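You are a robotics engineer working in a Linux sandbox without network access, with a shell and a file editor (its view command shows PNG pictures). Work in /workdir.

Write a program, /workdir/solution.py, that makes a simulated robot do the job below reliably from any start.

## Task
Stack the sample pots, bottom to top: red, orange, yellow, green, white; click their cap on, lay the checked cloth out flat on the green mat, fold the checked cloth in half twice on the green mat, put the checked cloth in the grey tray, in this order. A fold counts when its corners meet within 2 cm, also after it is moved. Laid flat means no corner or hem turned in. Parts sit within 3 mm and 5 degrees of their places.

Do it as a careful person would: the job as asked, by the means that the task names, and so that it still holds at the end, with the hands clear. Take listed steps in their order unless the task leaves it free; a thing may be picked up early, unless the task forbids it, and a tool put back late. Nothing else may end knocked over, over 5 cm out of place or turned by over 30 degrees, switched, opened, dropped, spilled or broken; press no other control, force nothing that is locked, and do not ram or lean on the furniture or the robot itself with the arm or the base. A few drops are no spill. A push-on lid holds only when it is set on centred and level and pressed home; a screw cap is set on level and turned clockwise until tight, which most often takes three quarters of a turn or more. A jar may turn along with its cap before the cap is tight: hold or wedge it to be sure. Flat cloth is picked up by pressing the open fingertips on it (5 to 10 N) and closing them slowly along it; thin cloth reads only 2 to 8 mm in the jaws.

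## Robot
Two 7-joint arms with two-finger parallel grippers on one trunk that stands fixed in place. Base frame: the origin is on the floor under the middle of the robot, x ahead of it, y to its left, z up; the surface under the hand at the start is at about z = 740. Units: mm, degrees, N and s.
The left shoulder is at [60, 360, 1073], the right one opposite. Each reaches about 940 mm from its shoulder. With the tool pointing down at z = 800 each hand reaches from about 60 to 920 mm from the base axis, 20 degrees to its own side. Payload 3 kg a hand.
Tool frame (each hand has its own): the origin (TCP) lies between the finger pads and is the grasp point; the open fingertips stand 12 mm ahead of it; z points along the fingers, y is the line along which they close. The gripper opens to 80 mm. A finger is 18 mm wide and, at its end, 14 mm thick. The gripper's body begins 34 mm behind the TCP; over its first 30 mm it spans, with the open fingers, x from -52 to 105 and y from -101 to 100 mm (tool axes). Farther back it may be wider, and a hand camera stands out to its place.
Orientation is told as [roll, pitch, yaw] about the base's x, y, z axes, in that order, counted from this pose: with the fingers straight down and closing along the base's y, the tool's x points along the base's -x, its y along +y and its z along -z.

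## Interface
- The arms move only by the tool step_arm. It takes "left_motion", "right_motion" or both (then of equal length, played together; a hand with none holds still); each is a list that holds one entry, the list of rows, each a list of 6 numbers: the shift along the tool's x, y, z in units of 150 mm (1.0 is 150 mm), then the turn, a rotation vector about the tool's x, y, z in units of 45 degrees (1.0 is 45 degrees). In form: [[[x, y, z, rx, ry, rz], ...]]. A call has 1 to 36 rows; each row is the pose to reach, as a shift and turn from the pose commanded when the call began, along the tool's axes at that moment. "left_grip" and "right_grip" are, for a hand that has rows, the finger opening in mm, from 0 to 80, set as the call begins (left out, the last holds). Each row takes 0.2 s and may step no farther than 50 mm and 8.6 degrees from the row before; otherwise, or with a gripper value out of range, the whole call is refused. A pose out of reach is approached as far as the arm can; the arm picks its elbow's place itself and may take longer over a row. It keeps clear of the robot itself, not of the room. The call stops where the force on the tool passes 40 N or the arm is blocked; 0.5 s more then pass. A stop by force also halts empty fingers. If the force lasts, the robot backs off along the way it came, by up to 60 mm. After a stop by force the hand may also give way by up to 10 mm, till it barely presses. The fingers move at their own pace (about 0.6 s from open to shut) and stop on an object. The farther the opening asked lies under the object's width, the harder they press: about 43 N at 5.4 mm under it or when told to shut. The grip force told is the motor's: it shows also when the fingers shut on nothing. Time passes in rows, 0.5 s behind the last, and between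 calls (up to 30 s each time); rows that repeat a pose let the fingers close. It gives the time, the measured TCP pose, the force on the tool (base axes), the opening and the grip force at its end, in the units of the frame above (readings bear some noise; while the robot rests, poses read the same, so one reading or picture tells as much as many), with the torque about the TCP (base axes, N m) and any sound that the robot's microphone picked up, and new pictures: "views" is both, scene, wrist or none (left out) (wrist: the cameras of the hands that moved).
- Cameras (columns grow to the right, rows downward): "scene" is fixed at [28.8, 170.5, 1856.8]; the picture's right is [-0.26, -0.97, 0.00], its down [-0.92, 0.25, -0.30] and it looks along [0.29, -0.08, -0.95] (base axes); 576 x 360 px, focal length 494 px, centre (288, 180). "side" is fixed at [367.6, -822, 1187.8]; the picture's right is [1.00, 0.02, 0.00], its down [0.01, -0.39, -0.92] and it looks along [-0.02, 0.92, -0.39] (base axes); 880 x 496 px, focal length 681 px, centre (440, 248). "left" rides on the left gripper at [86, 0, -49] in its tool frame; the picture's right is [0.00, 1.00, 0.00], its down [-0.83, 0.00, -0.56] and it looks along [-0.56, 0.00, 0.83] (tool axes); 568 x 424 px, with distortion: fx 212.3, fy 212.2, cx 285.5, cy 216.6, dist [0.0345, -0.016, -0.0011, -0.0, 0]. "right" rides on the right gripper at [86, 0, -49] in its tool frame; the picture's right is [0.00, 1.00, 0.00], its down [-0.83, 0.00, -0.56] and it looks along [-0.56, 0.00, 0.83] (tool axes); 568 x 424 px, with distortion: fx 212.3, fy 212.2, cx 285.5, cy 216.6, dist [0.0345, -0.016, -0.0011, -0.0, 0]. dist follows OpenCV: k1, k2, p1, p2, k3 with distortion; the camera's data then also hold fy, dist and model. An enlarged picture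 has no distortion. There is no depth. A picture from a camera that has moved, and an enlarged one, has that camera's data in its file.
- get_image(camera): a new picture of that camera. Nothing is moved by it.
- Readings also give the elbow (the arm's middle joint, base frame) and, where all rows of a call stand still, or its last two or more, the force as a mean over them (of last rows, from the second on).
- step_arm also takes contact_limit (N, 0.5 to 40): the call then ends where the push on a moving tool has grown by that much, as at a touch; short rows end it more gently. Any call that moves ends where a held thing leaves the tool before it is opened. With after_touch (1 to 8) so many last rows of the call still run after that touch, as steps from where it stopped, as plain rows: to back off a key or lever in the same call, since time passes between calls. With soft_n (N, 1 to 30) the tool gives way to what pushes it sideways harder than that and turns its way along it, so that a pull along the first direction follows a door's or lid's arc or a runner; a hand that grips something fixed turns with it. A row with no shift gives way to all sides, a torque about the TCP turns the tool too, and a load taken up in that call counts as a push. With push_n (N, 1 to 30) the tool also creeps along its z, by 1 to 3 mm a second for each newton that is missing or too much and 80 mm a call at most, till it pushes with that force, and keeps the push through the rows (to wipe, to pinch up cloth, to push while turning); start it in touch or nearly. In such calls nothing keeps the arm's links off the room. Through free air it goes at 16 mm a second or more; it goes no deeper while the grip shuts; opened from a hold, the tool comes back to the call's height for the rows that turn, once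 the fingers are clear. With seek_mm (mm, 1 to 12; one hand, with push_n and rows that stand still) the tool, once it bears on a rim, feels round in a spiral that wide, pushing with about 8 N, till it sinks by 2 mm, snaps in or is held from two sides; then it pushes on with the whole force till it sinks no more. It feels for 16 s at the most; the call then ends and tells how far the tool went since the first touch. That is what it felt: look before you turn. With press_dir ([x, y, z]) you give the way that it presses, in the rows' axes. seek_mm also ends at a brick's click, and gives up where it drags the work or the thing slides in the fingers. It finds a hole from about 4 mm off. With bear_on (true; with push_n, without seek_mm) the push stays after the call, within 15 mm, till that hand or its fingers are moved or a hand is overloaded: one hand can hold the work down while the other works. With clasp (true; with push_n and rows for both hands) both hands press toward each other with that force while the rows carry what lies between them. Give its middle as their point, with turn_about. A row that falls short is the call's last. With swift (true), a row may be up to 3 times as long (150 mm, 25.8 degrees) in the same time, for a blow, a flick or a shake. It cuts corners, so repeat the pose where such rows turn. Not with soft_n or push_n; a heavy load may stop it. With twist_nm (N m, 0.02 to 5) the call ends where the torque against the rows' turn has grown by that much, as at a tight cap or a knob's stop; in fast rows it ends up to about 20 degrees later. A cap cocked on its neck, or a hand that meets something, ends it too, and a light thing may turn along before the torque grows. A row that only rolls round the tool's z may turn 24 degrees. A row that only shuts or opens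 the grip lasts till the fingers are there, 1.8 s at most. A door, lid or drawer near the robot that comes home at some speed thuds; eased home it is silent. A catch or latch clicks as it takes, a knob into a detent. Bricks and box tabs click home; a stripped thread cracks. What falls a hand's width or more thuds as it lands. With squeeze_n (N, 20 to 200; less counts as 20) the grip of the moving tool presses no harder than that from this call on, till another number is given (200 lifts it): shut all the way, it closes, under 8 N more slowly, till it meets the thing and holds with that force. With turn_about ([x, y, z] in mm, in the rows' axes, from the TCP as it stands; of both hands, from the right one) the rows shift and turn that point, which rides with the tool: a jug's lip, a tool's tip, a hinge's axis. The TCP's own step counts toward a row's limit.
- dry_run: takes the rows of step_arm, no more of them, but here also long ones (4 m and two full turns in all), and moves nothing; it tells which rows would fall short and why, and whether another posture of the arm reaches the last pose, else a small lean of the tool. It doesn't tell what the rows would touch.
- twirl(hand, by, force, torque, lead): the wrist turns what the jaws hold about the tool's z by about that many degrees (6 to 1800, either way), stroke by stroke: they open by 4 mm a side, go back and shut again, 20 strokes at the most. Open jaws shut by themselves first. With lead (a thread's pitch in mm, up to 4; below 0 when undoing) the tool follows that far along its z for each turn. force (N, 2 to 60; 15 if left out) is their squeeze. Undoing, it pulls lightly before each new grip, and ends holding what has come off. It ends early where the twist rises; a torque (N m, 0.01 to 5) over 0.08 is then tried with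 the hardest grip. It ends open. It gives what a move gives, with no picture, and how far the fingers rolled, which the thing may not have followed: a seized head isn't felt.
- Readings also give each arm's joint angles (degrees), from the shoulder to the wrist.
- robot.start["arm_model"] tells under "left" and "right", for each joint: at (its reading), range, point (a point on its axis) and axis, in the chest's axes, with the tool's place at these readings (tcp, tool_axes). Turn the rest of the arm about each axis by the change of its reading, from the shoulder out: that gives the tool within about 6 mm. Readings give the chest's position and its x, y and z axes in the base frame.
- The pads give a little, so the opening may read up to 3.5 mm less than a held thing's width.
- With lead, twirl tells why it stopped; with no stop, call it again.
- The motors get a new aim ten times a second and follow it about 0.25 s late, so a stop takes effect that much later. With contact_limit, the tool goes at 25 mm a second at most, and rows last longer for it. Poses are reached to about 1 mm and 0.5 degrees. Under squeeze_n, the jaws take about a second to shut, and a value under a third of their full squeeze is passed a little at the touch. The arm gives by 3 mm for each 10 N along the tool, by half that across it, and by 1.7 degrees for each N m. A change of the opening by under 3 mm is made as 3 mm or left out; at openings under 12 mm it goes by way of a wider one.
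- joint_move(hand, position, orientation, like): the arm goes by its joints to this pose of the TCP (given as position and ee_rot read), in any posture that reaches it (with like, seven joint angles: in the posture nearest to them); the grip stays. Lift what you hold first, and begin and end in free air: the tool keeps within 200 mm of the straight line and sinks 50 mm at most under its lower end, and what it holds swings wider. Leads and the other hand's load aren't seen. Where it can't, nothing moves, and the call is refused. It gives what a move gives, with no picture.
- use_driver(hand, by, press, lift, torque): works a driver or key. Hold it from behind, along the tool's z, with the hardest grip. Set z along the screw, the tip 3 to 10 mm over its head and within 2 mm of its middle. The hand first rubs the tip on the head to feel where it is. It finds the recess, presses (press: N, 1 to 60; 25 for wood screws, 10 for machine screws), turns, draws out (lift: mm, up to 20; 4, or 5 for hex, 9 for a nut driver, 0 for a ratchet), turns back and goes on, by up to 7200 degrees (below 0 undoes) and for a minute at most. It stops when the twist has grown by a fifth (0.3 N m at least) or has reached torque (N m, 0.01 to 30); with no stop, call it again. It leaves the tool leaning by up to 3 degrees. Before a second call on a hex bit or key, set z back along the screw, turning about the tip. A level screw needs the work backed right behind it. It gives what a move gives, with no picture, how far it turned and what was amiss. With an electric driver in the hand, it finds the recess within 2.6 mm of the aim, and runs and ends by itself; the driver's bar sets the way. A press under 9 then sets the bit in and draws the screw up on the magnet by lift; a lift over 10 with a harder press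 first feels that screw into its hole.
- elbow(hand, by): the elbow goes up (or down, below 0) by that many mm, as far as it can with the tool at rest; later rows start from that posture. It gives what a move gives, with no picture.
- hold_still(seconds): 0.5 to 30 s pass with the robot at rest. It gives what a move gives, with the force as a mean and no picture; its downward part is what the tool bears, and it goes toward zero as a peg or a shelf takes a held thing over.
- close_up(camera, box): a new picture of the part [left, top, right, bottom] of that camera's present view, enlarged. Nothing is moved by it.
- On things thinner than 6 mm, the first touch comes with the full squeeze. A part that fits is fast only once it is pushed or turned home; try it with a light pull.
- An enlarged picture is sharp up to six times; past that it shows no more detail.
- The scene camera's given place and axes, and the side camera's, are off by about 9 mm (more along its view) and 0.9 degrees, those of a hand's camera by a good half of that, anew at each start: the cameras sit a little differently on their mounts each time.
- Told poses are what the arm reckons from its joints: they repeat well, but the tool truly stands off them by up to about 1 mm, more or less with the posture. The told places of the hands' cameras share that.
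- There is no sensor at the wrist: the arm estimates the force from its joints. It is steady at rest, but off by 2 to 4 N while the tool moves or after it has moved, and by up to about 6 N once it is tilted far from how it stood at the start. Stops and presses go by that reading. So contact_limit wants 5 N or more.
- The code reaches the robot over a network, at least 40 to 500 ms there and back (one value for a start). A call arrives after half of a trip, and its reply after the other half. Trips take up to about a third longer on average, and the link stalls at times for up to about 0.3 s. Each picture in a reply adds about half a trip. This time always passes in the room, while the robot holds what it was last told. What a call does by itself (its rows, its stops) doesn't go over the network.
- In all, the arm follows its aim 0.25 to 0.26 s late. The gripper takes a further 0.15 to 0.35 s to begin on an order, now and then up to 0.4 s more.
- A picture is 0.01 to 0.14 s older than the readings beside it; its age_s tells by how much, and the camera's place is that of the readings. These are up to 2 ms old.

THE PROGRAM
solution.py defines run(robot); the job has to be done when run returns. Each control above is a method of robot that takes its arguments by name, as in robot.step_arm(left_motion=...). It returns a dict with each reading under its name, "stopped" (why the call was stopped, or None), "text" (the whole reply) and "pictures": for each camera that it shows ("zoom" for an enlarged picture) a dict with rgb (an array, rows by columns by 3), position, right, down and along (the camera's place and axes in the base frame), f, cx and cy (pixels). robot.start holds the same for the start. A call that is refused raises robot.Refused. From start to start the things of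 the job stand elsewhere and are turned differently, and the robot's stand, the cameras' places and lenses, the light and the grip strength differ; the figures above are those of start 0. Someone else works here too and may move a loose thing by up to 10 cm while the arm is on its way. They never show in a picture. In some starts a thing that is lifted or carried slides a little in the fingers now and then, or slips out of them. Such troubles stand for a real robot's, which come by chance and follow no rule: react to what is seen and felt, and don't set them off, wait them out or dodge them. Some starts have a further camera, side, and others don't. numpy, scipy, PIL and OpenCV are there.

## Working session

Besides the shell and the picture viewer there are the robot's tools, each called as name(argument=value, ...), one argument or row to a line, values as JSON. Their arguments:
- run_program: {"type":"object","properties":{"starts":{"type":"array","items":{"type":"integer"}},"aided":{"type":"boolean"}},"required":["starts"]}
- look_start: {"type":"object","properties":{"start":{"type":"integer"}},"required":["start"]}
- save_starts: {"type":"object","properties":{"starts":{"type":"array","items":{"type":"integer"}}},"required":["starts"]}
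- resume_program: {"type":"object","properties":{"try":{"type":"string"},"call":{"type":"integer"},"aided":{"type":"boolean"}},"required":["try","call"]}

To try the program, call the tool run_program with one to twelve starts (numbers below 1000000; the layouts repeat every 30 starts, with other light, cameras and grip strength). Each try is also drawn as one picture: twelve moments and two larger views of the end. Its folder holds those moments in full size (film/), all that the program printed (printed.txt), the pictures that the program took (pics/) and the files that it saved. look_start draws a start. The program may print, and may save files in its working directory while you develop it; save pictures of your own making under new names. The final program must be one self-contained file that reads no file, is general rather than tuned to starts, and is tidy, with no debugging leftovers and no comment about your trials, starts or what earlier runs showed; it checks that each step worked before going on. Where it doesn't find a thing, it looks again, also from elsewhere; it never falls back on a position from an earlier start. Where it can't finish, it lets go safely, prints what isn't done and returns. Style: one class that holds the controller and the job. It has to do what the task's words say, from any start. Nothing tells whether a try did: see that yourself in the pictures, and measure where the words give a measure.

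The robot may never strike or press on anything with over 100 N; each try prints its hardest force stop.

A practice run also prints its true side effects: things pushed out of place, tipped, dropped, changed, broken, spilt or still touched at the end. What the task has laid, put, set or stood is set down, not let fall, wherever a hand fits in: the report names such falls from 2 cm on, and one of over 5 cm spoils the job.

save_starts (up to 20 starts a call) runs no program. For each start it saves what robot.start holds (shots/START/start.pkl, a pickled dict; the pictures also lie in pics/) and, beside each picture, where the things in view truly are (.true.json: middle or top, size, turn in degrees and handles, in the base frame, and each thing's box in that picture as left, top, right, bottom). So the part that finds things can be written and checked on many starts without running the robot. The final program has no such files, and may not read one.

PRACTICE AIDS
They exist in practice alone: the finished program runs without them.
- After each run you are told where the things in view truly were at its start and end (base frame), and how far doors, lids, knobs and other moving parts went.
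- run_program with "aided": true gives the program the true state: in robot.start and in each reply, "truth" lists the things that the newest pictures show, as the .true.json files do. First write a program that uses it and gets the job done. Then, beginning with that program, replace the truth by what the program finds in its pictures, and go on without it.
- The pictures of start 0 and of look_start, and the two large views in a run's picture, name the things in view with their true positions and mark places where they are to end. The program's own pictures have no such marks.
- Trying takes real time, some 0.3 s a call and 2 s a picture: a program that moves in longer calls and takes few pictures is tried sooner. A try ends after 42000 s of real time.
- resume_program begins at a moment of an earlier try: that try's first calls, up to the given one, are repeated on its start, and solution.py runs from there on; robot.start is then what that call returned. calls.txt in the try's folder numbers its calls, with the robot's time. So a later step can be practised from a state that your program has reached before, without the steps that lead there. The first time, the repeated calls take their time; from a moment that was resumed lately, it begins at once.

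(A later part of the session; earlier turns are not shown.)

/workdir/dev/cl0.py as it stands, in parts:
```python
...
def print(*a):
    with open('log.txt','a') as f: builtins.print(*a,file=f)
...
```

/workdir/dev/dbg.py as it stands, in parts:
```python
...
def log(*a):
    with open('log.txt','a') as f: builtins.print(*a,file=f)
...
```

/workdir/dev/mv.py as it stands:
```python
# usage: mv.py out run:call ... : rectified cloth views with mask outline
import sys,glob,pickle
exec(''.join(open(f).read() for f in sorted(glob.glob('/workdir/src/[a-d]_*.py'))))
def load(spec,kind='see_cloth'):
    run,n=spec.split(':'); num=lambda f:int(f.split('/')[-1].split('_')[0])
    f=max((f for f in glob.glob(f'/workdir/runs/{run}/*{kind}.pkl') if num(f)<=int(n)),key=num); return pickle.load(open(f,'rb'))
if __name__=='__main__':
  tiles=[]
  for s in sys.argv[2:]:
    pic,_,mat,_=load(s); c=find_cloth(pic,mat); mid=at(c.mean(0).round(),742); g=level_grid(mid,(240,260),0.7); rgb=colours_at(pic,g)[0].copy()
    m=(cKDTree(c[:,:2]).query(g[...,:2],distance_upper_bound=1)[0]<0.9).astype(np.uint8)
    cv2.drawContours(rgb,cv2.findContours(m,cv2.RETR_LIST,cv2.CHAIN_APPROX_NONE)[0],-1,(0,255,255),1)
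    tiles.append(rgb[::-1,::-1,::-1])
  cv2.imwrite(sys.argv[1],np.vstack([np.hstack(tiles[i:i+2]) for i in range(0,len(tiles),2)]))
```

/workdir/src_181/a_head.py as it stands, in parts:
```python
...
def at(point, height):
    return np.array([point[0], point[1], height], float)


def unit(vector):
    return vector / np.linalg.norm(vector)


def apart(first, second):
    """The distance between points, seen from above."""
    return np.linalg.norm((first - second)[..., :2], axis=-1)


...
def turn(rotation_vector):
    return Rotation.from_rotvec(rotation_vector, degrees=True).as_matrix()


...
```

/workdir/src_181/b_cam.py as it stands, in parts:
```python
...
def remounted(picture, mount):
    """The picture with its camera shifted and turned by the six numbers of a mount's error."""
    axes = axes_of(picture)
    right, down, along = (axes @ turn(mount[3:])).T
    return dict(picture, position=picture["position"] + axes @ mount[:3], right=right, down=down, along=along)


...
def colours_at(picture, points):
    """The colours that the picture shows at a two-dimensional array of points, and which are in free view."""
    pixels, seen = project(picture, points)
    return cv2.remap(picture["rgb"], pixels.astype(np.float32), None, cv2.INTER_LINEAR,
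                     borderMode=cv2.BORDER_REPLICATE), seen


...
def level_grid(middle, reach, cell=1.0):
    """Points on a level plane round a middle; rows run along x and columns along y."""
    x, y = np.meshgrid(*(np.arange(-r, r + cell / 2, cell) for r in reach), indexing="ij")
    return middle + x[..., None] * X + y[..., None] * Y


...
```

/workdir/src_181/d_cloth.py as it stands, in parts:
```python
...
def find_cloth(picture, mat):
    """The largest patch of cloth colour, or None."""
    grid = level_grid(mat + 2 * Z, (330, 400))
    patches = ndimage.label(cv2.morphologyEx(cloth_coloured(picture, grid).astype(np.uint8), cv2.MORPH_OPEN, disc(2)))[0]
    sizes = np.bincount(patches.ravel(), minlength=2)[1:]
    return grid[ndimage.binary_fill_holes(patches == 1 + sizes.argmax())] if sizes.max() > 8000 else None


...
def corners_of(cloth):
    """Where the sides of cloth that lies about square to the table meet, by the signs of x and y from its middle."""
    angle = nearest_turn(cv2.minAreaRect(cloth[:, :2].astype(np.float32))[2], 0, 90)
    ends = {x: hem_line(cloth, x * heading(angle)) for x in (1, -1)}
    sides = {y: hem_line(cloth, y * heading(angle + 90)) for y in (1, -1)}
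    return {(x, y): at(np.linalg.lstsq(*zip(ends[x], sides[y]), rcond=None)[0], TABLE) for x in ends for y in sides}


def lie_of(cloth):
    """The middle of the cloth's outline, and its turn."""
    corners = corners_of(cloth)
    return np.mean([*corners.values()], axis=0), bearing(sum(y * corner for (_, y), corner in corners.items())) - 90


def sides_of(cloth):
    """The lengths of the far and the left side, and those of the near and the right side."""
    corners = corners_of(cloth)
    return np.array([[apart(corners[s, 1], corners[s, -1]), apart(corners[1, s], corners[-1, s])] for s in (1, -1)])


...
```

View /workdir/pics/m.png

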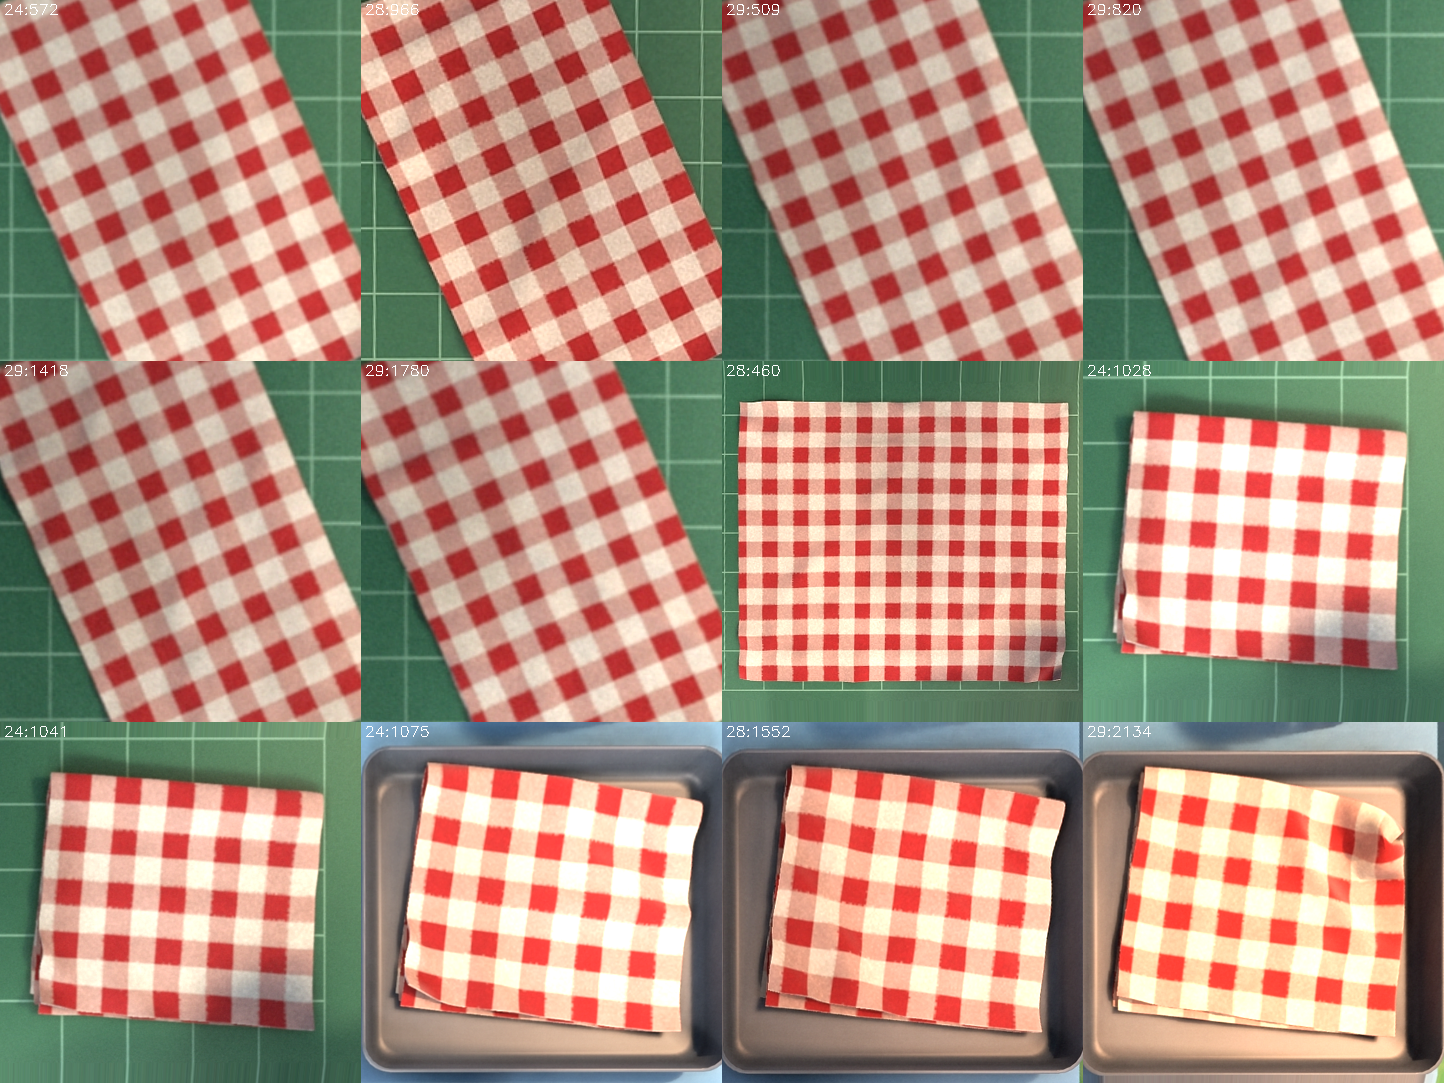

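```bash
cd /workdir && python3 - <<'E'
import sys; sys.path.insert(0,'dev')
from mv import *
t=[]
for s in '24:574 28:968 29:511 29:822 29:1420 29:1782 28:462 24:1067'.split():
    pic,_,mat,_=load('181_start'+s); c=find_cloth(pic,mat if pic['position'][1]>100 else mat+[75,-440,4]); g=level_grid(at(c.mean(0),748),(135,135) if s!='28:462' else (225,225),.75 if s!='28:462' else 1.25); rgb=colours_at(pic,g)[0][::-1,::-1,::-1].copy()
    cv2.putText(rgb,s,(3,14),0,.5,(255,255,255)); t.append(rgb); print(s,sides_of(c).T.ravel().round())
for s in '24:1026 24:1043 24:1067 24:1077'.split():
    pic,_,mat,_=load('181_start'+s)
    p=corners_of(find_cloth(pic,mat))[-1,1] if pic['position'][1]>100 else np.array([506,-40,0])
    g=level_grid(at(p,748)+[25,-25,0],(45,45),.25); rgb=colours_at(pic,g)[0][::-1,::-1,::-1].copy()
    cv2.putText(rgb,s,(3,14),0,.5,(255,255,255)); t.append(rgb); print(pic['position']-p)
cv2.imwrite('pics/m.png',np.vstack([np.hstack(t[i:i+4]) for i in range(0,12,4)]))
E
sed -n '/^#1060 /,$p' runs/181_start24/log.txt | cut -c1-150;  sed -n '/^#914 /,/^#950 /p' runs/181_start24/log.txt | cut -c1-150
```

```text
24:574 [212. 217. 194. 184.]
28:968 [213. 218. 199. 181.]
29:511 [212. 215. 214. 185.]
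29:822 [210. 225. 213. 183.]
29:1420 [211. 225. 207. 180.]
29:1782 [211. 215. 188. 182.]
28:462 [221. 212. 372. 313.]
24:1067 [212. 218. 186. 185.]
[217.68379248  11.81042212 468.53085656]
[190.06673642  64.05458132 467.74832251]
[190.06673642  64.05458132 467.74832251]
[ -32.04296179   -2.59842913 1108.45132565]
#1060 1982.3 carry<put_in_tray r[461.6 -66.3 835.6] [-0.1  0.1 45.1] F-2.2 o3.4 g21 j3=40 
#1061 1990.1 carry<put_in_tray r[ 629.6 -228.2  777.6] [-0.1  0.1 45.1] F1.3 o3.4 g21 j3=29 
#1062 1991.2 carry<put_in_tray r[ 624.6 -222.9  765.3] [-0.2  0.1 45.1] F2.2 o3.4 g21 j3=28 
#1063 1992.4 put_in_tray<tend_cloth r[ 624.1 -223.   764.4] [-0.1  0.1 45.1] F1.9 o33.4 g0 j3=28 
#1064 1996.2 put_in_tray<tend_cloth r[ 638.3 -236.5  884.6] [-0.2  0.  45.1] F-4.1 o33.4 g0 j3=38 
#1065 1998.4 let_go<put_down l[ 496.3  544.6 1048.5] [ 0.1  0.  -0.1] F-1.9 o39.9 g0 j3=-24 r[ 638.3 -236.5  884.6] [-0.2  0.1 45.1] F-4.1 o39.5 g0 j3
#1066 1999.2 let_go<put_down l[ 496.3  544.6 1048.6] [ 0.1  0.  -0.1] F-1.9 o39.9 g0 j3=-24 r[ 638.3 -236.5  884.6] [-0.2  0.1 45.1] F-4.0 o39.5 g0 j3
#1067 2000.2 park<check_tray l[ 496.3  544.6 1048.6] [ 0.1  0.  -0.1] F-1.9 o39.9 g0 j3=-24 
#1068 2002.6 cloth_in_tray<check_tray r[ 547.   -44.8 1033.6] [-0.3 15.  -0.2] F-2.9 o79.4 g0 j3=46 
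cloth 0.39 [250 253 225 248] 0.95 [23, 15, 13] 
intray 0.114 [207 213 192 178] 0.423 [14, 14, 12] 
DO smooth
#1071 2008.9 hover<smooth r[542.4 -84.  850.2] [ 0.   0.1 37.2] F-1.1 o0.0 g27 j3=40 
#1072 2010.3 smooth<check_tray r[542.8 -84.2 775.5] [ 0.   0.2 37.1] F-0.4 o0.0 g27 j3=32 
#1073 2013.5 smooth<check_tray r[516.9 -49.6 761.1] [-0.1  0.2 37.1] F2.8 o0.0 g28 j3=31 
#1074 2014.7 smooth<check_tray r[515.8 -49.7 849. ] [ 0.   0.1 37.1] F-2.0 o0.0 g27 j3=40 
#1075 2017.4 cloth_in_tray<check_tray r[ 546.1  -44.4 1033.7] [-0.5 15.1 -0.2] F-2.6 o80.2 g0 j3=46 
cloth 0.39 [250 252 225 248] 0.948 [24, 15, 12] 
intray 0.114 [207 213 193 177] 0.424 [14, 13, 12] 
shortfall 6.9
DONE 2017.4
#1078 2020.8 let_go<put_down l[ 496.1  544.5 1048.6] [ 0.1  0.  -0.1] F-2.2 o39.9 g0 j3=-24 r[ 546.5  -44.6 1033.4] [-0.4 15.1  0. ] F-2.9 o40.3 g0 j3
#1079 2021.6 let_go<put_down l[ 496.1  544.5 1048.6] [ 0.1  0.  -0.1] F-2.1 o39.9 g0 j3=-24 r[ 546.5  -44.6 1033.4] [-0.4 15.1  0. ] F-2.9 o40.3 g0 j3
#1080 2023.0 clear_hands<run r[ 477.1 -187.3 1049.6] [0.5 0.  0.3] F-0.6 o40.3 g0 j3=42 
#1081 2023.9 clear_hands<run l[ 496.5  544.3 1048.5] [ 0.1  0.  -0.1] F-2.0 o39.9 g0 j3=-24 
#914 1713.4 overview<tend_cloth l[ 557.9  293.1 1129.9] [ 0.5 23.8  0.4] F-2.2 o0.0 g26 j3=-16 
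cloth 1.032 [423 414 359 359] 0.994 [7, 7, 5] 
DO insp
#917 1717.5 flatten_corners<tend_cloth l[ 512.1  486.5 1065.9] [-15.2  14.4  -3.7] F0.2 o0.0 g26 j3=-27 r[ 513.9   57.2 1065.9] [15.6 14.6  3.9] F0.6 
cloth 1.042 [427 421 359 362] 0.987 [12, 8, 7] 
cloth 1.03 [424 415 360 359] 0.988 [9, 6, 5] 
#922 1721.8 park<flatten_corners r[ 476.  -184.6 1049.7] [-0.1 -0.2  0. ] F-1.9 o39.9 g0 j3=17 
DO u [656.4  77.7 740. ]
#923 1726.1 hover<uncurl l[581.4 146.7 850.7] [ 0.1  0.3 47.8] F-1.7 o31.9 g0 j3=-14 
#924 1728.3 uncurl<flatten_corners l[582.6 145.  767.8] [ 0.  -0.2 47.9] F-1.6 o31.9 g0 j3=-11 
#925 1731.7 uncurl<flatten_corners l[639.1  93.1 756.4] [ 0.1 -0.2 47.9] F0.0 o31.9 g0 j3=-11 
#926 1733.9 uncurl<flatten_corners l[639.2  93.  754.1] [ 0.1 -0.2 47.9] F1.8 o31.9 g0 j3=-11  stopped in row 8 (left hand): 
#927 1735.5 uncurl<flatten_corners l[636.2  96.1 753.8] [-0.4 -0.1 47.4] F2.9 o25.8 g0 j3=-10 
#928 1736.8 uncurl<flatten_corners l[634.3  97.9 754.1] [-0.3 -0.1 47.5] F2.5 o19.8 g0 j3=-10 
#929 1738.2 uncurl<flatten_corners l[631.7 100.  754. ] [-0.4 -0.2 47.5] F3.0 o12.5 g0 j3=-10 
#930 1739.5 uncurl<flatten_corners l[639.   93.6 754. ] [-0.3  0.2 47.6] F1.1 o31.5 g0 j3=-10 
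#931 1740.8 uncurl<flatten_corners l[637.9  94.1 849.2] [-0.2  0.3 47.5] F-0.9 o31.5 g0 j3=-13 
DO u [283.  464.7 740. ]
#932 1744.0 hover<uncurl l[355.  397.1 847.9] [-0.2 28.1 47.6] F-1.6 o31.5 g0 j3=-22 
#933 1745.4 uncurl<flatten_corners l[356.1 396.  771. ] [-0.1 28.1 47.7] F-0.1 o31.5 g0 j3=-17 
#934 1748.8 uncurl<flatten_corners l[300.2 446.9 759.5] [-0.1 28.1 47.7] F-1.4 o31.5 g0 j3=-24 
#935 1750.7 uncurl<flatten_corners l[299.9 446.7 756.6] [ 0.  28.  47.7] F1.6 o31.5 g0 j3=-23  stopped in row 6 (left hand): 
#936 1752.1 uncurl<flatten_corners l[301.8 445.  756.6] [ 0.1 28.  47.8] F3.6 o25.5 g0 j3=-23 
#937 1754.7 uncurl<flatten_corners l[304.  443.5 756.5] [ 0.1 27.8 48. ] F0.9 o19.8 g0 j3=-23  stopped in row 1 (left hand): the force on the tool pas
#938 1756.7 uncurl<flatten_corners l[304.4 443.7 850.3] [ 0.2 27.9 47.9] F-0.8 o19.8 g0 j3=-31 
#939 1759.5 overview<tend_cloth l[ 558.9  293.2 1131.4] [-0.1 24.  -0.1] F-0.8 o19.8 g0 j3=-14 
cloth 1.034 [422 417 360 358] 0.993 [9, 8, 8] 
DO insp
#942 1763.5 flatten_corners<tend_cloth l[ 515.3  486.3 1066.1] [-15.6  14.7  -4.2] F-2.4 o19.8 g0 j3=-26 r[ 513.9   56.1 1065.2] [15.4 14.1  3.8] F-0.
cloth 1.042 [428 421 360 361] 0.986 [15, 11, 7] 
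cloth 1.03 [422 420 360 358] 0.986 [8, 8, 8] 
#947 1767.9 park<flatten_corners r[ 476.  -184.3 1049.7] [-0.2  0.   0.1] F-1.7 o39.9 g0 j3=17 
#948 1770.0 overview<tend_cloth l[ 558.1  293.9 1131. ] [ 0.2 24.  -0.1] F-2.5 o19.8 g0 j3=-12 
cloth 1.033 [422 417 359 358] 0.993 [9, 8, 7] 
DO fold_first
drawn 0.3907329887477431
#951 1775.8 hover<take_crease l[630.6 279.8 851. ] [-0.1  0.   2.8] F-0.8 o41.8 g0 j3=-12 r[311.3 263.2 851. ] [ 0.1 -0.4  2.7] F-1.8 o42.9 g0 j3=27 
#952 1777.4 press<gather l[630.1 280.3 767.4] [-0.1  0.   2.8] F-0.2 o41.8 g0 j3=-9 r[307.9 262.9 765.6] [-0.1  0.1  3.2] F-1.5 o42.9 g0 j3=24 
#953 1780.2 press<gather l[630.9 280.2 754.2] [-0.1  0.   2.8] F0.1 o41.8 g0 j3=-9  stopped in row 11 (left hand): 
#954 1782.9 press<gather r[307.8 263.1 754.2] [-0.1  0.1  3.2] F1.0 o41.0 g0 j3=24  stopped in row 10 (right hand): 
#955 1784.2 press<gather l[629.4 279.8 754.3] [-0.1 -0.2  2.7] F2.7 o41.8 g0 j3=-9 r[308.7 264.7 753.9] [0.  0.  3.2] F6.3 o41.0 g0 j3=24 
#956 1786.0 gather<take_crease l[629.5 279.8 754.2] [-0.2 -0.1  2.8] F5.7 o37.6 g0 j3=-9 r[308.7 264.6 754. ] [ 0.2 -0.1  3.2] F5.3 o35.0 g1 j3=24 
#957 1788.1 gather<take_crease l[629.4 279.8 754.2] [-0.2 -0.1  2.7] F5.7 o31.9 g0 j3=-8 r[309.  264.3 753.9] [0.1 0.1 3.2] F7.3 o30.0 g1 j3=24 
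#958 1789.8 gather<take_crease l[629.3 279.9 754.2] [-0.1 -0.4  2.7] F2.7 o27.0 g0 j3=-9 r[309.  264.5 754. ] [0.2 0.1 3.2] F4.2 o26.2 g0 j3=24 
#959 1792.0 gather<take_crease l[629.3 279.6 754.2] [-0.1 -0.3  2.7] F2.6 o20.1 g1 j3=-9 r[308.8 265.  753.9] [ 0.1 -0.3  3.2] F7.0 o20.5 g1 j3=23 
#960 1797.6 gather<take_crease l[629.4 279.5 754.2] [ 0.1 -0.3  2.8] F2.0 o18.2 g0 j3=-9 r[308.7 264.6 754. ] [0.  0.1 3.2] F3.0 o16.3 g1 j3=24 
#961 1799.6 gather<take_crease l[629.6 279.8 754.2] [ 0.  -0.4  2.9] F4.4 o13.3 g0 j3=-9 r[308.9 264.4 753.9] [ 0.3 -0.2  3.2] F4.6 o10.6 g0 j3=24 
#962 1801.2 gather<take_crease l[629.4 279.7 754.2] [-0.1  0.   2.9] F3.3 o2.3 g34 j3=-9 r[308.8 264.4 754. ] [ 0.3 -0.2  2.9] F4.5 o2.3 g35 j3=23 
#963 1802.6 take_crease<fold_first l[629.5 279.7 754.2] [-0.1  0.   2.9] F3.3 o2.3 g35 j3=-9 r[308.8 264.4 754. ] [ 0.3 -0.2  2.9] F4.6 o2.3 g36 j3=23
#964 1804.2 take_crease<fold_first l[628.9 281.  758.3] [-0.1  0.1  2.9] F-0.7 o2.3 g35 j3=-9 r[308.1 264.6 757.3] [ 0.1 -0.1  2.9] F-0.2 o2.3 g35 j3=
#965 1805.5 regrip<take_crease l[628.9 280.9 758.4] [-0.1  0.1  2.9] F-0.7 o6.5 g0 j3=-9 
#966 1807.2 regrip<take_crease l[628.9 280.9 758.4] [-0.1  0.1  2.9] F-0.7 o2.3 g32 j3=-9 
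#967 1808.5 regrip<take_crease r[308.  264.6 757.3] [ 0.1 -0.1  2.9] F-0.2 o7.2 g0 j3=24 
#968 1810.3 regrip<take_crease r[308.  264.6 757.3] [ 0.1 -0.1  2.9] F-0.1 o2.3 g35 j3=24 
jaws 2.3 2.3
#969 1813.1 carry<hang_and_trail l[628.2 281.3 968.5] [-0.1  0.1  2.9] F-1.7 o2.3 g32 j3=-14 r[308.3 263.4 967. ] [ 0.  -0.1  2.9] F-1.9 o2.3 g35 j3=3
#970 1819.5 carry<hang_and_trail l[209.  411.6 882.5] [45.1  0.  90. ] F-3.1 o2.3 g31 j3=4 r[209.4  89.9 882.1] [44.9  0.  89.8] F-2.0 o2.3 g35 j3=62 
#971 1825.7 carry<hang_and_trail l[567.2 410.9 771.6] [26.8  0.  90. ] F-0.5 o2.3 g31 j3=6 r[567.2  89.7 771. ] [27.  0. 90.] F-0.9 o2.3 g35 j3=34 
#972 1826.9 hang_and_trail<fold_first l[567.1 410.7 771.8] [26.8  0.  90. ] F0.3 o22.4 g0 j3=6 r[567.3  89.4 770.9] [27.  0. 90.] F-0.9 o22.4 g0 j3=34
#973 1829.1 hang_and_trail<fold_first l[591.5 410.8 797.2] [26.8  0.1 90. ] F-1.5 o22.4 g0 j3=6 r[592.6  89.2 796.4] [27.  0. 90.] F-1.9 o22.4 g0 j3=3
#974 1830.3 let_go<hang_and_trail l[591.4 410.9 797.2] [26.8  0.  90. ] F-1.4 o40.3 g0 j3=6 r[592.5  89.3 796.2] [27.  0. 90.] F-2.0 o40.3 g0 j3=34 
#975 1831.6 let_go<hang_and_trail l[591.5 411.6 879.5] [26.8  0.1 90. ] F-0.9 o40.3 g0 j3=6 r[592.7  89.4 879.2] [27.  0. 90.] F-2.9 o40.3 g0 j3=36 
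#976 1834.8 park<hang_and_trail r[ 475.2 -186.  1048.9] [ 0.2 -0.1  0. ] F-1.1 o40.3 g0 j3=34 
#977 1838.4 hover<slide l[493.2 250.6 849.8] [ 0.1  0.1 -0.3] F-0.8 o76.4 g0 j3=23 
#978 1839.8 press<slide l[494.  250.2 765.8] [ 0.1  0.1 -0.1] F-0.4 o76.4 g0 j3=14 
#979 1842.5 press<slide l[494.4 249.9 755. ] [ 0.1  0.1 -0.1] F0.1 o76.4 g0 j3=12  stopped in row 10 (left hand): 
#980 1843.3 press<slide l[494.5 249.8 754.7] [ 0.1  0.1 -0.1] F2.1 o76.4 g0 j3=12 
#981 1845.7 slide<fold_first l[494.4 250.6 754.4] [  0.    0.  -69.9] F1.9 o76.4 g0 j3=24 
#982 1849.2 overview<tend_cloth l[ 556.4  295.3 1130. ] [-0.1 24.   0. ] F-2.1 o76.4 g0 j3=52 
#983 1851.3 take_posture<untwist l[ 556.4  295.7 1129.9] [-0.3 24.2  0. ] F-2.1 o76.4 g0 j3=13 
cloth 0.52 [210 211 359 360] 0.994 [5, 5, 3] 
shortfall 7.3
shortfall 4.1
DO fold_second
#986 1856.6 hover<take_crease l[455.6 344.4 849.8] [  0.1 -12.  -65.9] F-0.2 o46.4 g0 j3=6 r[523.5 186.2 849.5] [  0.   -7.  114.5] F-0.5 o46.4 g0 j3=
#987 1858.1 press<gather l[455.9 344.2 767.4] [  0.1 -12.  -65.9] F0.0 o46.4 g0 j3=15 r[523.7 187.4 767.2] [ -0.1  -7.  114.4] F0.8 o46.4 g0 j3=36 
#988 1860.8 press<gather l[456.3 344.  756.9] [  0.1 -11.9 -65.9] F1.6 o46.4 g0 j3=17  stopped in row 10 (left hand): 
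#989 1863.7 press<gather r[525.2 186.4 755.1] [ -0.1  -7.  114.4] F-0.5 o46.4 g0 j3=35  stopped in row 11 (right hand): 
#990 1864.9 press<gather l[455.1 344.3 756.2] [  0.2 -11.9 -66. ] F5.1 o46.4 g0 j3=18 r[524.9 186.4 754.8] [ -0.1  -7.  114.4] F6.3 o46.4 g0 j3=35 
#991 1866.6 gather<take_crease l[454.4 343.6 756.4] [  0.3 -11.8 -65.7] F5.5 o41.4 g0 j3=18 r[525.6 186.6 754.8] [ -0.2  -7.  114.4] F6.0 o41.4 g0 j3=
#992 1868.2 gather<take_crease l[454.8 344.1 756.4] [  0.  -11.8 -65.7] F4.9 o36.5 g0 j3=17 r[525.5 186.6 754.8] [ -0.2  -6.9 114.3] F6.2 o36.9 g0 j3=
#993 1870.2 gather<take_crease l[454.7 344.2 756.5] [ -0.1 -12.2 -65.8] F4.6 o30.0 g1 j3=18 r[525.5 186.6 754.8] [ -0.2  -6.9 114.2] F6.7 o31.9 g0 j3=
#994 1871.9 gather<take_crease l[454.7 344.1 756.5] [  0.  -12.1 -65.9] F4.5 o31.5 g0 j3=18 r[525.2 186.3 754.8] [  0.   -6.8 114.1] F4.9 o27.0 g0 j3=
#995 1873.6 gather<take_crease l[454.7 344.1 756.5] [  0.  -12.1 -65.9] F4.5 o31.5 g0 j3=18 r[525.3 186.3 754.8] [ -0.2  -7.3 114.1] F3.7 o22.0 g0 j3=
#996 1875.7 gather<take_crease l[454.8 344.1 756.4] [  0.  -12.1 -65.9] F4.8 o31.5 g0 j3=18 r[525.4 186.6 754.8] [  0.1  -7.2 114.3] F4.5 o16.0 g0 j3=
#997 1876.7 gather<take_crease l[454.7 344.1 756.5] [  0.  -12.1 -65.9] F4.2 o31.5 g0 j3=18 r[525.4 186.3 754.8] [  0.   -7.1 114.5] F6.2 o10.6 g2 j3=
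#998 1878.5 gather<take_crease l[454.7 344.1 756.5] [  0.  -12.1 -65.9] F4.4 o31.5 g0 j3=18 r[525.3 186.4 754.7] [ -0.2  -7.  114.3] F7.0 o3.4 g35 j3=
#999 1879.9 take_crease<fold_second r[525.3 186.4 754.7] [ -0.2  -7.  114.3] F7.0 o3.4 g35 j3=35 
#1000 1880.7 take_crease<fold_second r[523.9 185.6 758.4] [  0.   -7.  114.4] F-1.1 o3.4 g35 j3=35 
#1001 1882.0 regrip<take_crease r[523.9 185.6 758.6] [  0.   -7.1 114.4] F-1.0 o7.2 g1 j3=35 
#1002 1883.7 regrip<take_crease r[523.8 185.6 758.7] [  0.   -7.1 114.3] F-0.9 o3.4 g31 j3=35 
#1003 1884.9 draw<catch_ridge l[454.  344.2 767.3] [ -0.2 -12.2 -65.8] F-0.3 o31.5 g0 j3=16 r[524.6 185.7 774.7] [  0.   -7.1 114.3] F-4.1 o3.4 g32 j3
#1004 1886.5 draw<catch_ridge l[457.1 336.9 767.3] [ -0.2 -12.2 -65.7] F1.3 o43.7 g0 j3=16 r[527.5 178.8 777. ] [  0.   -7.1 114.3] F-1.0 o3.4 g32 j3=
drawn [13.2  9.7]
#1006 1887.7 draw<catch_ridge l[459.5 328.4 767.3] [ -0.2 -12.1 -65.7] F-0.8 o36.5 g0 j3=16 r[531.  170.9 779.7] [ -0.1  -7.1 114.3] F-1.4 o3.4 g32 j3
drawn [17.3 15.8]
#1008 1889.4 draw<catch_ridge l[463.6 322.1 767.3] [ -0.2 -12.2 -65.8] F-1.6 o30.8 g0 j3=16 r[534.5 164.1 782.8] [  0.   -7.1 114.3] F-3.0 o3.4 g31 j3
drawn [19.8 19.7]
#1010 1891.1 draw<catch_ridge l[467.7 315.3 767.4] [ -0.2 -12.2 -65.8] F-1.2 o24.7 g0 j3=15 r[537.2 156.4 785.4] [  0.   -7.  114.3] F-2.5 o3.4 g31 j3
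drawn [23. 24.]
#1012 1892.9 draw<catch_ridge l[471.1 308.1 767.5] [ -0.2 -12.2 -65.8] F-1.4 o18.6 g0 j3=15 r[541.  149.2 787.7] [  0.   -7.  114.3] F-2.6 o3.4 g32 j3
drawn [25.4 27.3]
#1014 1894.6 draw<catch_ridge l[475.5 300.9 767.5] [ -0.2 -12.2 -65.8] F-0.9 o12.5 g0 j3=14 r[544.8 141.8 790.5] [  0.   -7.  114.3] F-1.6 o3.4 g31 j3
drawn [26.4 30.2]
#1016 1895.7 catch_ridge<fold_second l[475.6 301.3 763.5] [ -0.1 -12.2 -65.7] F0.2 o12.5 g0 j3=15 
#1017 1897.9 catch_ridge<fold_second l[474.8 301.  763.7] [ -0.2 -12.2 -65.7] F-0.4 o4.6 g34 j3=15 
jaws 4.6 3.4
#1018 1900.5 carry<hang_and_trail l[474.3 301.  939.3] [ -0.2 -12.2 -65.6] F0.2 o4.6 g35 j3=3 r[544.2 141.7 938.3] [  0.   -7.1 114.3] F-2.2 o3.4 g31 
#1019 1905.1 carry<hang_and_trail l[210.1 237.1 854.2] [-45.6  -8.5 -81.4] F-3.0 o4.6 g34 j3=6 r[209.5  64.  854.2] [45.1 -5.1 85.1] F0.1 o3.4 g32 j3=
#1020 1910.1 carry<hang_and_trail l[490.8 236.7 773.1] [-27.4 -10.7 -84.6] F-1.9 o4.6 g35 j3=1 r[489.5  63.  772.5] [27.3 -6.2 86.5] F-1.2 o3.4 g31 j3
#1021 1911.3 hang_and_trail<fold_second l[490.6 236.7 773. ] [-27.4 -10.7 -84.6] F-2.0 o22.4 g0 j3=1 r[489.5  63.1 772.5] [27.4 -6.2 87. ] F-0.3 o22.4
#1022 1913.7 hang_and_trail<fold_second l[515.2 236.4 798.5] [-27.4 -10.7 -84.6] F-1.5 o22.4 g0 j3=0 r[514.5  63.4 797.5] [27.4 -6.3 87. ] F-1.0 o22.4
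#1023 1914.9 let_go<hang_and_trail l[514.8 236.8 798.3] [-27.5 -10.6 -84.6] F-1.3 o40.7 g0 j3=0 r[514.4  63.5 797.4] [27.4 -6.2 87. ] F-1.1 o40.7 g0 j
#1024 1916.2 let_go<hang_and_trail l[514.9 236.4 880. ] [-27.4 -10.6 -84.6] F-1.4 o40.7 g0 j3=0 r[514.3  62.8 879.5] [27.3 -6.2 86.9] F-3.0 o40.7 g0 j
#1025 1919.4 park<hang_and_trail r[ 475.4 -186.5 1049.3] [ 0.2 -0.1 -0.1] F-2.2 o40.7 g0 j3=36 
#1026 1922.6 overview<tend_cloth l[ 558.   293.7 1130. ] [ 0.  23.9  0. ] F-1.3 o40.7 g0 j3=-7 
cloth 0.273 [210 216 186 185] 0.997 [8, 4, 3] 
shortfall 9.3
DO smooth
#1029 1926.9 hover<smooth l[375.  230.2 849.3] [ -0.1  20.1 -48.9] F-0.6 o0.0 g24 j3=4 
#1030 1928.3 smooth<tend_cloth l[375.4 230.1 774. ] [ -0.1  20.1 -48.8] F-1.0 o0.0 g24 j3=2 
#1031 1931.6 smooth<tend_cloth l[346.6 263.5 758.5] [ -0.1  20.  -48.8] F-0.9 o0.0 g24 j3=-3 
#1032 1932.8 smooth<tend_cloth l[346.1 262.9 849.8] [ -0.1  19.9 -48.8] F-0.6 o0.0 g25 j3=-0 
#1033 1935.4 overview<tend_cloth l[ 557.6  293.5 1130.8] [ 0.1 24.   0.1] F-0.3 o0.0 g24 j3=-7 
cloth 0.273 [211 216 186 185] 0.996 [8, 4, 3] 
shortfall 8.9
DO drag
#1036 1939.8 hover<slide l[395.5 127.3 849.1] [ 0.1  7.9 -3.8] F-1.1 o76.0 g0 j3=7 
#1037 1941.2 press<slide l[395.8 127.7 766.9] [ 0.1  7.9 -3.8] F0.8 o76.0 g0 j3=5 
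#1038 1943.7 press<slide l[395.8 127.5 757.3] [ 0.1  7.9 -3.8] F2.7 o76.0 g0 j3=5  stopped in row 9 (left hand): 
#1039 1944.5 press<slide l[395.8 127.5 757.1] [ 0.1  7.9 -3.8] F3.2 o76.0 g0 j3=5 
#1040 1946.0 slide<drag l[375.4  95.3 756.9] [ 0.1  7.9 -0.2] F2.5 o76.0 g0 j3=6 
#1041 1949.6 overview<tend_cloth l[ 558.4  294.9 1129.3] [-0.2 24.  -0.2] F-0.9 o76.0 g0 j3=-10 
cloth 0.273 [212 217 185 184] 0.996 [8, 4, 3] 
shortfall 9.4
DO put_in_tray
#1044 1953.4 park<put_in_tray l[ 497.2  544.1 1048.5] [ 0.1  0.  -0.1] F-1.1 o76.0 g0 j3=-24 
#1045 1956.0 survey<locate_tray r[ 655.3 -146.4 1040.4] [ 0.1 28.   0.4] F-1.8 o80.2 g0 j3=34 
STATE j.tray=(np.array([572.2, -146.3, 770.0]),0,TRAY)
#1047 1960.9 hover<straddle r[485.8  28.  850.7] [ 2.7 -0.3 40.3] F-1.4 o42.2 g0 j3=40 
edge right 7.3
#1049 1962.5 press<gather r[480.6  33.5 766.4] [ 2.8 -0.2 40.3] F0.6 o42.2 g0 j3=32 
#1050 1965.4 press<gather r[481.   33.9 755.2] [ 2.8 -0.3 40.3] F0.0 o42.2 g0 j3=31  stopped in row 11 (right hand): 
#1051 1966.6 press<gather r[481.8  33.6 754.6] [ 2.7  0.  40.4] F6.2 o42.2 g1 j3=31 
#1052 1967.9 gather<pinch r[480.6  35.5 754.6] [ 2.5  0.  40.5] F5.7 o37.2 g0 j3=31 
#1053 1969.3 gather<pinch r[478.9  36.9 754.7] [ 2.7 -0.2 39.9] F5.9 o32.3 g0 j3=31 
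#1054 1971.0 gather<pinch r[477.8  38.2 754.6] [ 2.7  0.  40.3] F5.6 o27.7 g0 j3=31 
#1055 1972.3 gather<pinch r[476.5  40.2 754.8] [ 2.4  0.1 40.1] F5.5 o22.0 g0 j3=31 
#1056 1973.6 gather<pinch r[474.7  42.2 755.1] [ 2.1 -0.1 40.1] F5.1 o16.3 g1 j3=30 
#1057 1975.1 gather<pinch r[473.1  44.4 754.9] [ 2.5  0.  40.1] F7.5 o13.3 g0 j3=31 
#1058 1976.4 gather<pinch r[470.8  47.6 755. ] [ 2.2 -0.2 40. ] F7.9 o5.3 g8 j3=30 
#1059 1977.9 pinch<put_in_tray r[470.6  47.6 754.9] [ 2.5 -0.1 40. ] F8.1 o3.8 g22 j3=31 
#1060 1982.3 carry<put_in_tray r[461.6 -66.3 835.6] [-0.1  0.1 45.1] F-2.2 o3.4 g21 j3=40 
#1061 1990.1 carry<put_in_tray r[ 629.6 -228.2  777.6] [-0.1  0.1 45.1] F1.3 o3.4 g21 j3=29 
#1062 1991.2 carry<put_in_tray r[ 624.6 -222.9  765.3] [-0.2  0.1 45.1] F2.2 o3.4 g21 j3=28 
#1063 1992.4 put_in_tray<tend_cloth r[ 624.1 -223.   764.4] [-0.1  0.1 45.1] F1.9 o33.4 g0 j3=28 
#1064 1996.2 put_in_tray<tend_cloth r[ 638.3 -236.5  884.6] [-0.2  0.  45.1] F-4.1 o33.4 g0 j3=38 
#1065 1998.4 let_go<put_down l[ 496.3  544.6 1048.5] [ 0.1  0.  -0.1] F-1.9 o39.9 g0 j3=-24 r[ 638.3 -236.5  884.6] [-0.2  0.1 45.1] F-4.1 o39.5 g0 j3
#1066 1999.2 let_go<put_down l[ 496.3  544.6 1048.6] [ 0.1  0.  -0.1] F-1.9 o39.9 g0 j3=-24 r[ 638.3 -236.5  884.6] [-0.2  0.1 45.1] F-4.0 o39.5 g0 j3
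#1067 2000.2 park<check_tray l[ 496.3  544.6 1048.6] [ 0.1  0.  -0.1] F-1.9 o39.9 g0 j3=-24 
#1068 2002.6 cloth_in_tray<check_tray r[ 547.   -44.8 1033.6] [-0.3 15.  -0.2] F-2.9 o79.4 g0 j3=46 
cloth 0.39 [250 253 225 248] 0.95 [23, 15, 13] 
intray 0.114 [207 213 192 178] 0.423 [14, 14, 12] 
DO smooth
#1071 2008.9 hover<smooth r[542.4 -84.  850.2] [ 0.   0.1 37.2] F-1.1 o0.0 g27 j3=40 
#1072 2010.3 smooth<check_tray r[542.8 -84.2 775.5] [ 0.   0.2 37.1] F-0.4 o0.0 g27 j3=32 
#1073 2013.5 smooth<check_tray r[516.9 -49.6 761.1] [-0.1  0.2 37.1] F2.8 o0.0 g28 j3=31 
#1074 2014.7 smooth<check_tray r[515.8 -49.7 849. ] [ 0.   0.1 37.1] F-2.0 o0.0 g27 j3=40 
#1075 2017.4 cloth_in_tray<check_tray r[ 546.1  -44.4 1033.7] [-0.5 15.1 -0.2] F-2.6 o80.2 g0 j3=46 
cloth 0.39 [250 252 225 248] 0.948 [24, 15, 12] 
intray 0.114 [207 213 193 177] 0.424 [14, 13, 12] 
shortfall 6.9
DONE 2017.4
#1078 2020.8 let_go<put_down l[ 496.1  544.5 1048.6] [ 0.1  0.  -0.1] F-2.2 o39.9 g0 j3=-24 r[ 546.5  -44.6 1033.4] [-0.4 15.1  0. ] F-2.9 o40.3 g0 j3
#1079 2021.6 let_go<put_down l[ 496.1  544.5 1048.6] [ 0.1  0.  -0.1] F-2.1 o39.9 g0 j3=-24 r[ 546.5  -44.6 1033.4] [-0.4 15.1  0. ] F-2.9 o40.3 g0 j3
#1080 2023.0 clear_hands<run r[ 477.1 -187.3 1049.6] [0.5 0.  0.3] F-0.6 o40.3 g0 j3=42 
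#1081 2023.9 clear_hands<run l[ 496.5  544.3 1048.5] [ 0.1  0.  -0.1] F-2.0 o39.9 g0 j3=-24 
```

View /workdir/pics/m.png

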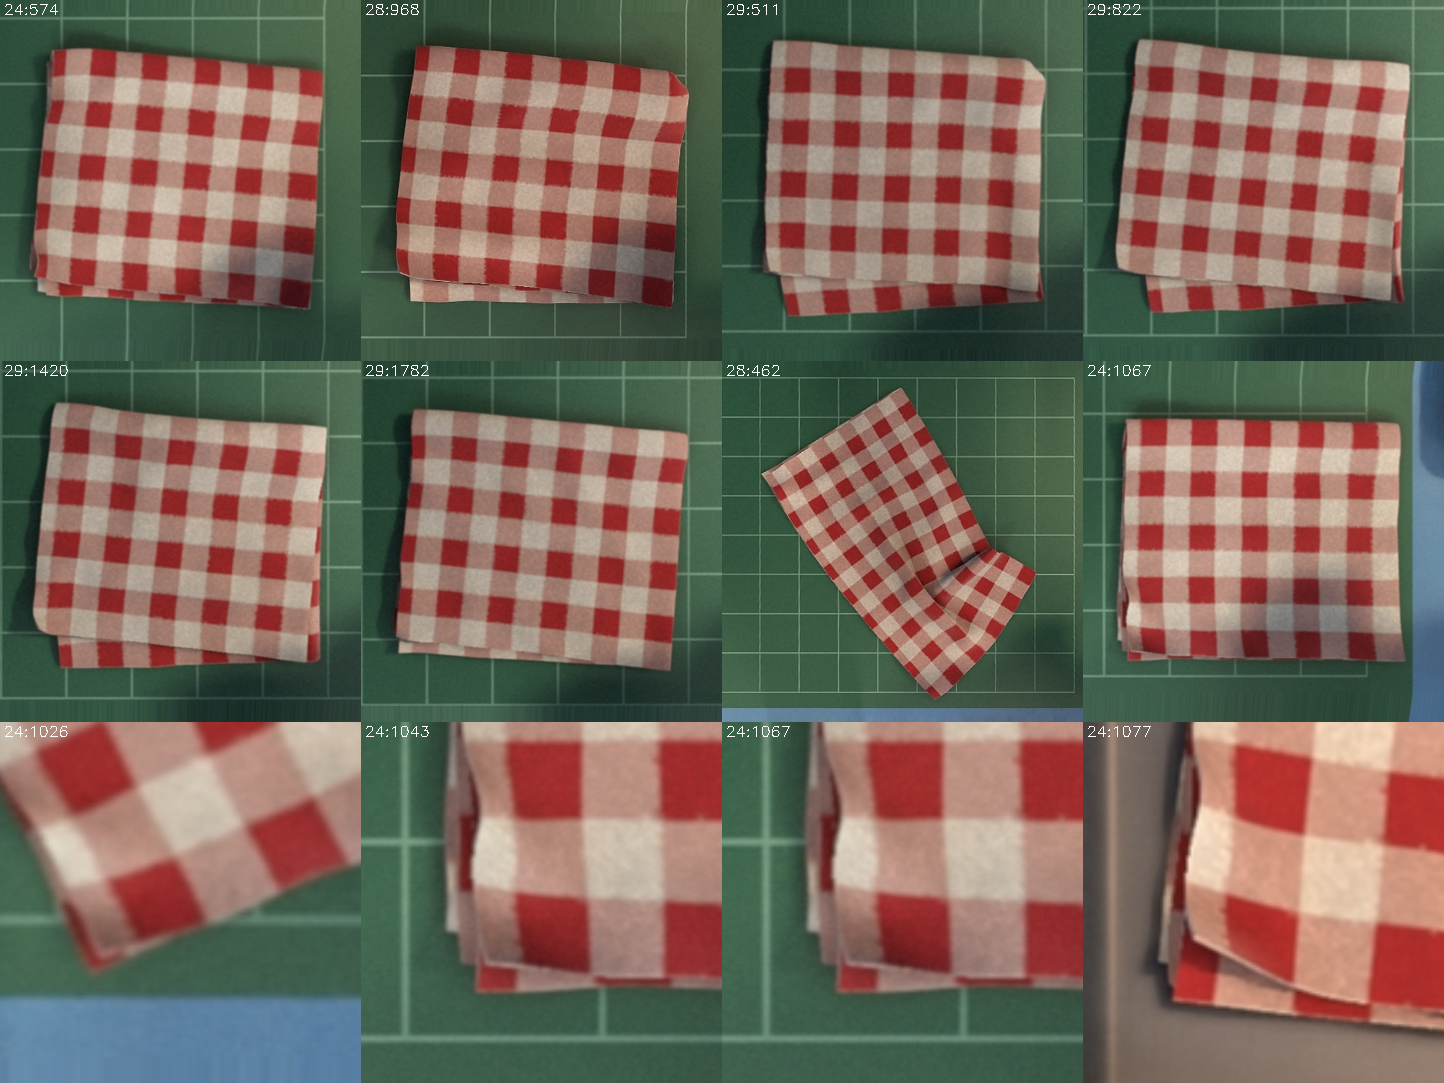

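```bash
cd /workdir && cat > dev/insp.py <<'E'
import sys,re; sys.path.insert(0,'/workdir/dev')
from mv import *
np.set_printoptions(precision=1,suppress=True,linewidth=200)
def inspections(d):
    L=open(d+'/log.txt').read().split('\n'); out=[]
    for i,l in enumerate(L):
        if l.startswith('DO insp') and L[i+1].startswith('#'):
            n=int(L[i+1].split()[0][1:]); out.append((n,load(f'{d.split("/")[-1]}:{n+2}'),load(f'{d.split("/")[-1]}:{n+4}')))
    return out
if __name__=='__main__':
  t=[]
  for d in sys.argv[1:]:
    for n,(pl,tr,mat,_),(pr,*_) in inspections(d):
        seen={1:find_cloth(pl,mat),-1:find_cloth(pr,mat)}; angle=lie_of(seen[1])[1]; C={y:corners_of(seen[y]) for y in seen}; s=''
        for x,y in ((-1,1),(-1,-1),(1,1),(1,-1)):
            way=turn(angle*Z)@unit(x*X+y*Y); v=(seen[-y]@way).max()-(seen[y]@way).max()
            z=''
            if tr: T=np.array(tr['checked cloth']['own_corners']); z='z%.0f'%(T[apart(T,C[y][x,y]).argmin()][2]-740)
            s+=f' | {v:4.1f} h{(C[-y][x,y]-C[y][x,y])@way:4.1f} {z}'
        print(d[5:],n,s)
E
python3 dev/insp.py runs/181_start2[1345689]; python3 - <<'E'
import sys; sys.path.insert(0,'dev')
from insp import *
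t=[]
for d,k in (('24',0),('24',1),('23',-1),('21',-1)):
    n,(pl,tr,mat,_),(pr,*_)=inspections('runs/181_start'+d)[k]; p=corners_of(find_cloth(pl,mat))[-1,1]
    g=level_grid(at(p,742)+[25,-25,0],(45,45),.25); t.append(np.vstack([colours_at(q,g)[0][::-1,::-1,::-1] for q in (pl,pr)]))
cv2.imwrite('pics/m.png',np.hstack(t))
E
```

```text
181_start21 395  |  0.7 h 1.0  | -0.7 h-0.9  | -0.7 h 1.4  |  2.1 h 4.5 
181_start23 364  |  4.2 h 2.2  |  1.4 h 5.0  |  0.8 h-0.4  |  2.8 h 2.9 
181_start24 486  |  3.5 h 3.6  |  0.7 h 1.7  |  4.3 h 0.2  |  3.4 h 4.6 
181_start24 917  | 10.7 h 0.4  |  3.7 h 4.7  |  2.2 h 4.0  |  9.4 h 7.2 
181_start24 942  |  4.7 h 1.3  |  3.6 h 3.3  |  2.2 h 3.2  |  2.1 h 8.1 
181_start25 319  | -0.7 h-0.2  |  0.7 h 2.2  |  0.7 h 1.9  |  0.7 h 2.4 
181_start26 337  |  0.7 h 2.1  |  0.7 h 2.5  |  0.8 h 0.9  |  1.4 h 4.8 
181_start28 384  |  0.0 h 2.8  |  9.9 h 1.3  | -0.7 h-0.5  |  0.7 h 1.0 
181_start28 402  | -0.7 h 1.7  |  7.8 h 2.1  | -0.0 h-0.2  |  0.0 h 0.0 
181_start28 828  |  5.5 h 0.2  |  8.6 h 1.6  |  2.3 h 1.2  | -0.7 h 1.6 
181_start28 855  |  5.6 h 1.8  |  7.9 h 3.5  |  3.0 h 1.2  |  0.0 h 2.1 
181_start28 1381  | -1.4 h 0.8  | -1.4 h 0.0  |  5.0 h 3.7  |  8.5 h 6.2 
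181_start28 1417  | -1.4 h 0.8  | -1.4 h-2.5  |  5.0 h 5.0  |  2.1 h 6.5 
181_start29 406  |  6.7 h 4.6  |  3.1 h-0.4  |  2.2 h-1.0  |  2.8 h 4.4 
181_start29 424  |  5.4 h 4.1  |  3.1 h-0.7  |  2.2 h-0.4  |  3.5 h 5.2 
181_start29 737  |  5.5 h 2.1  |  3.7 h 2.1  |  2.3 h-0.6  |  2.2 h 4.1 
181_start29 1236  |  3.4 h 2.9  |  3.6 h 3.0  |  0.9 h 0.2  |  8.7 h 7.1 
181_start29 1314  |  8.1 h 4.1  |  3.7 h 3.5  |  2.2 h 2.2  |  2.1 h 6.9 
181_start29 1332  |  5.4 h 3.9  |  3.6 h 3.2  |  2.2 h 2.3  |  2.2 h 6.2 
181_start29 1679  |  0.0 h 2.1  | -0.7 h 4.3  |  5.1 h 1.0  |  7.5 h 6.0 
181_start29 1697  |  0.7 h 2.4  | -0.7 h 1.6  |  5.2 h 1.4  |  2.7 h 8.8 
181_start29 1975  |  0.6 h 1.5  | -0.6 h 2.1  |  5.9 h 1.2  |  6.9 h 6.4 
181_start29 2002  |  0.7 h 1.1  |  0.1 h 1.4  |  4.4 h 4.0  |  2.1 h 7.2 
```

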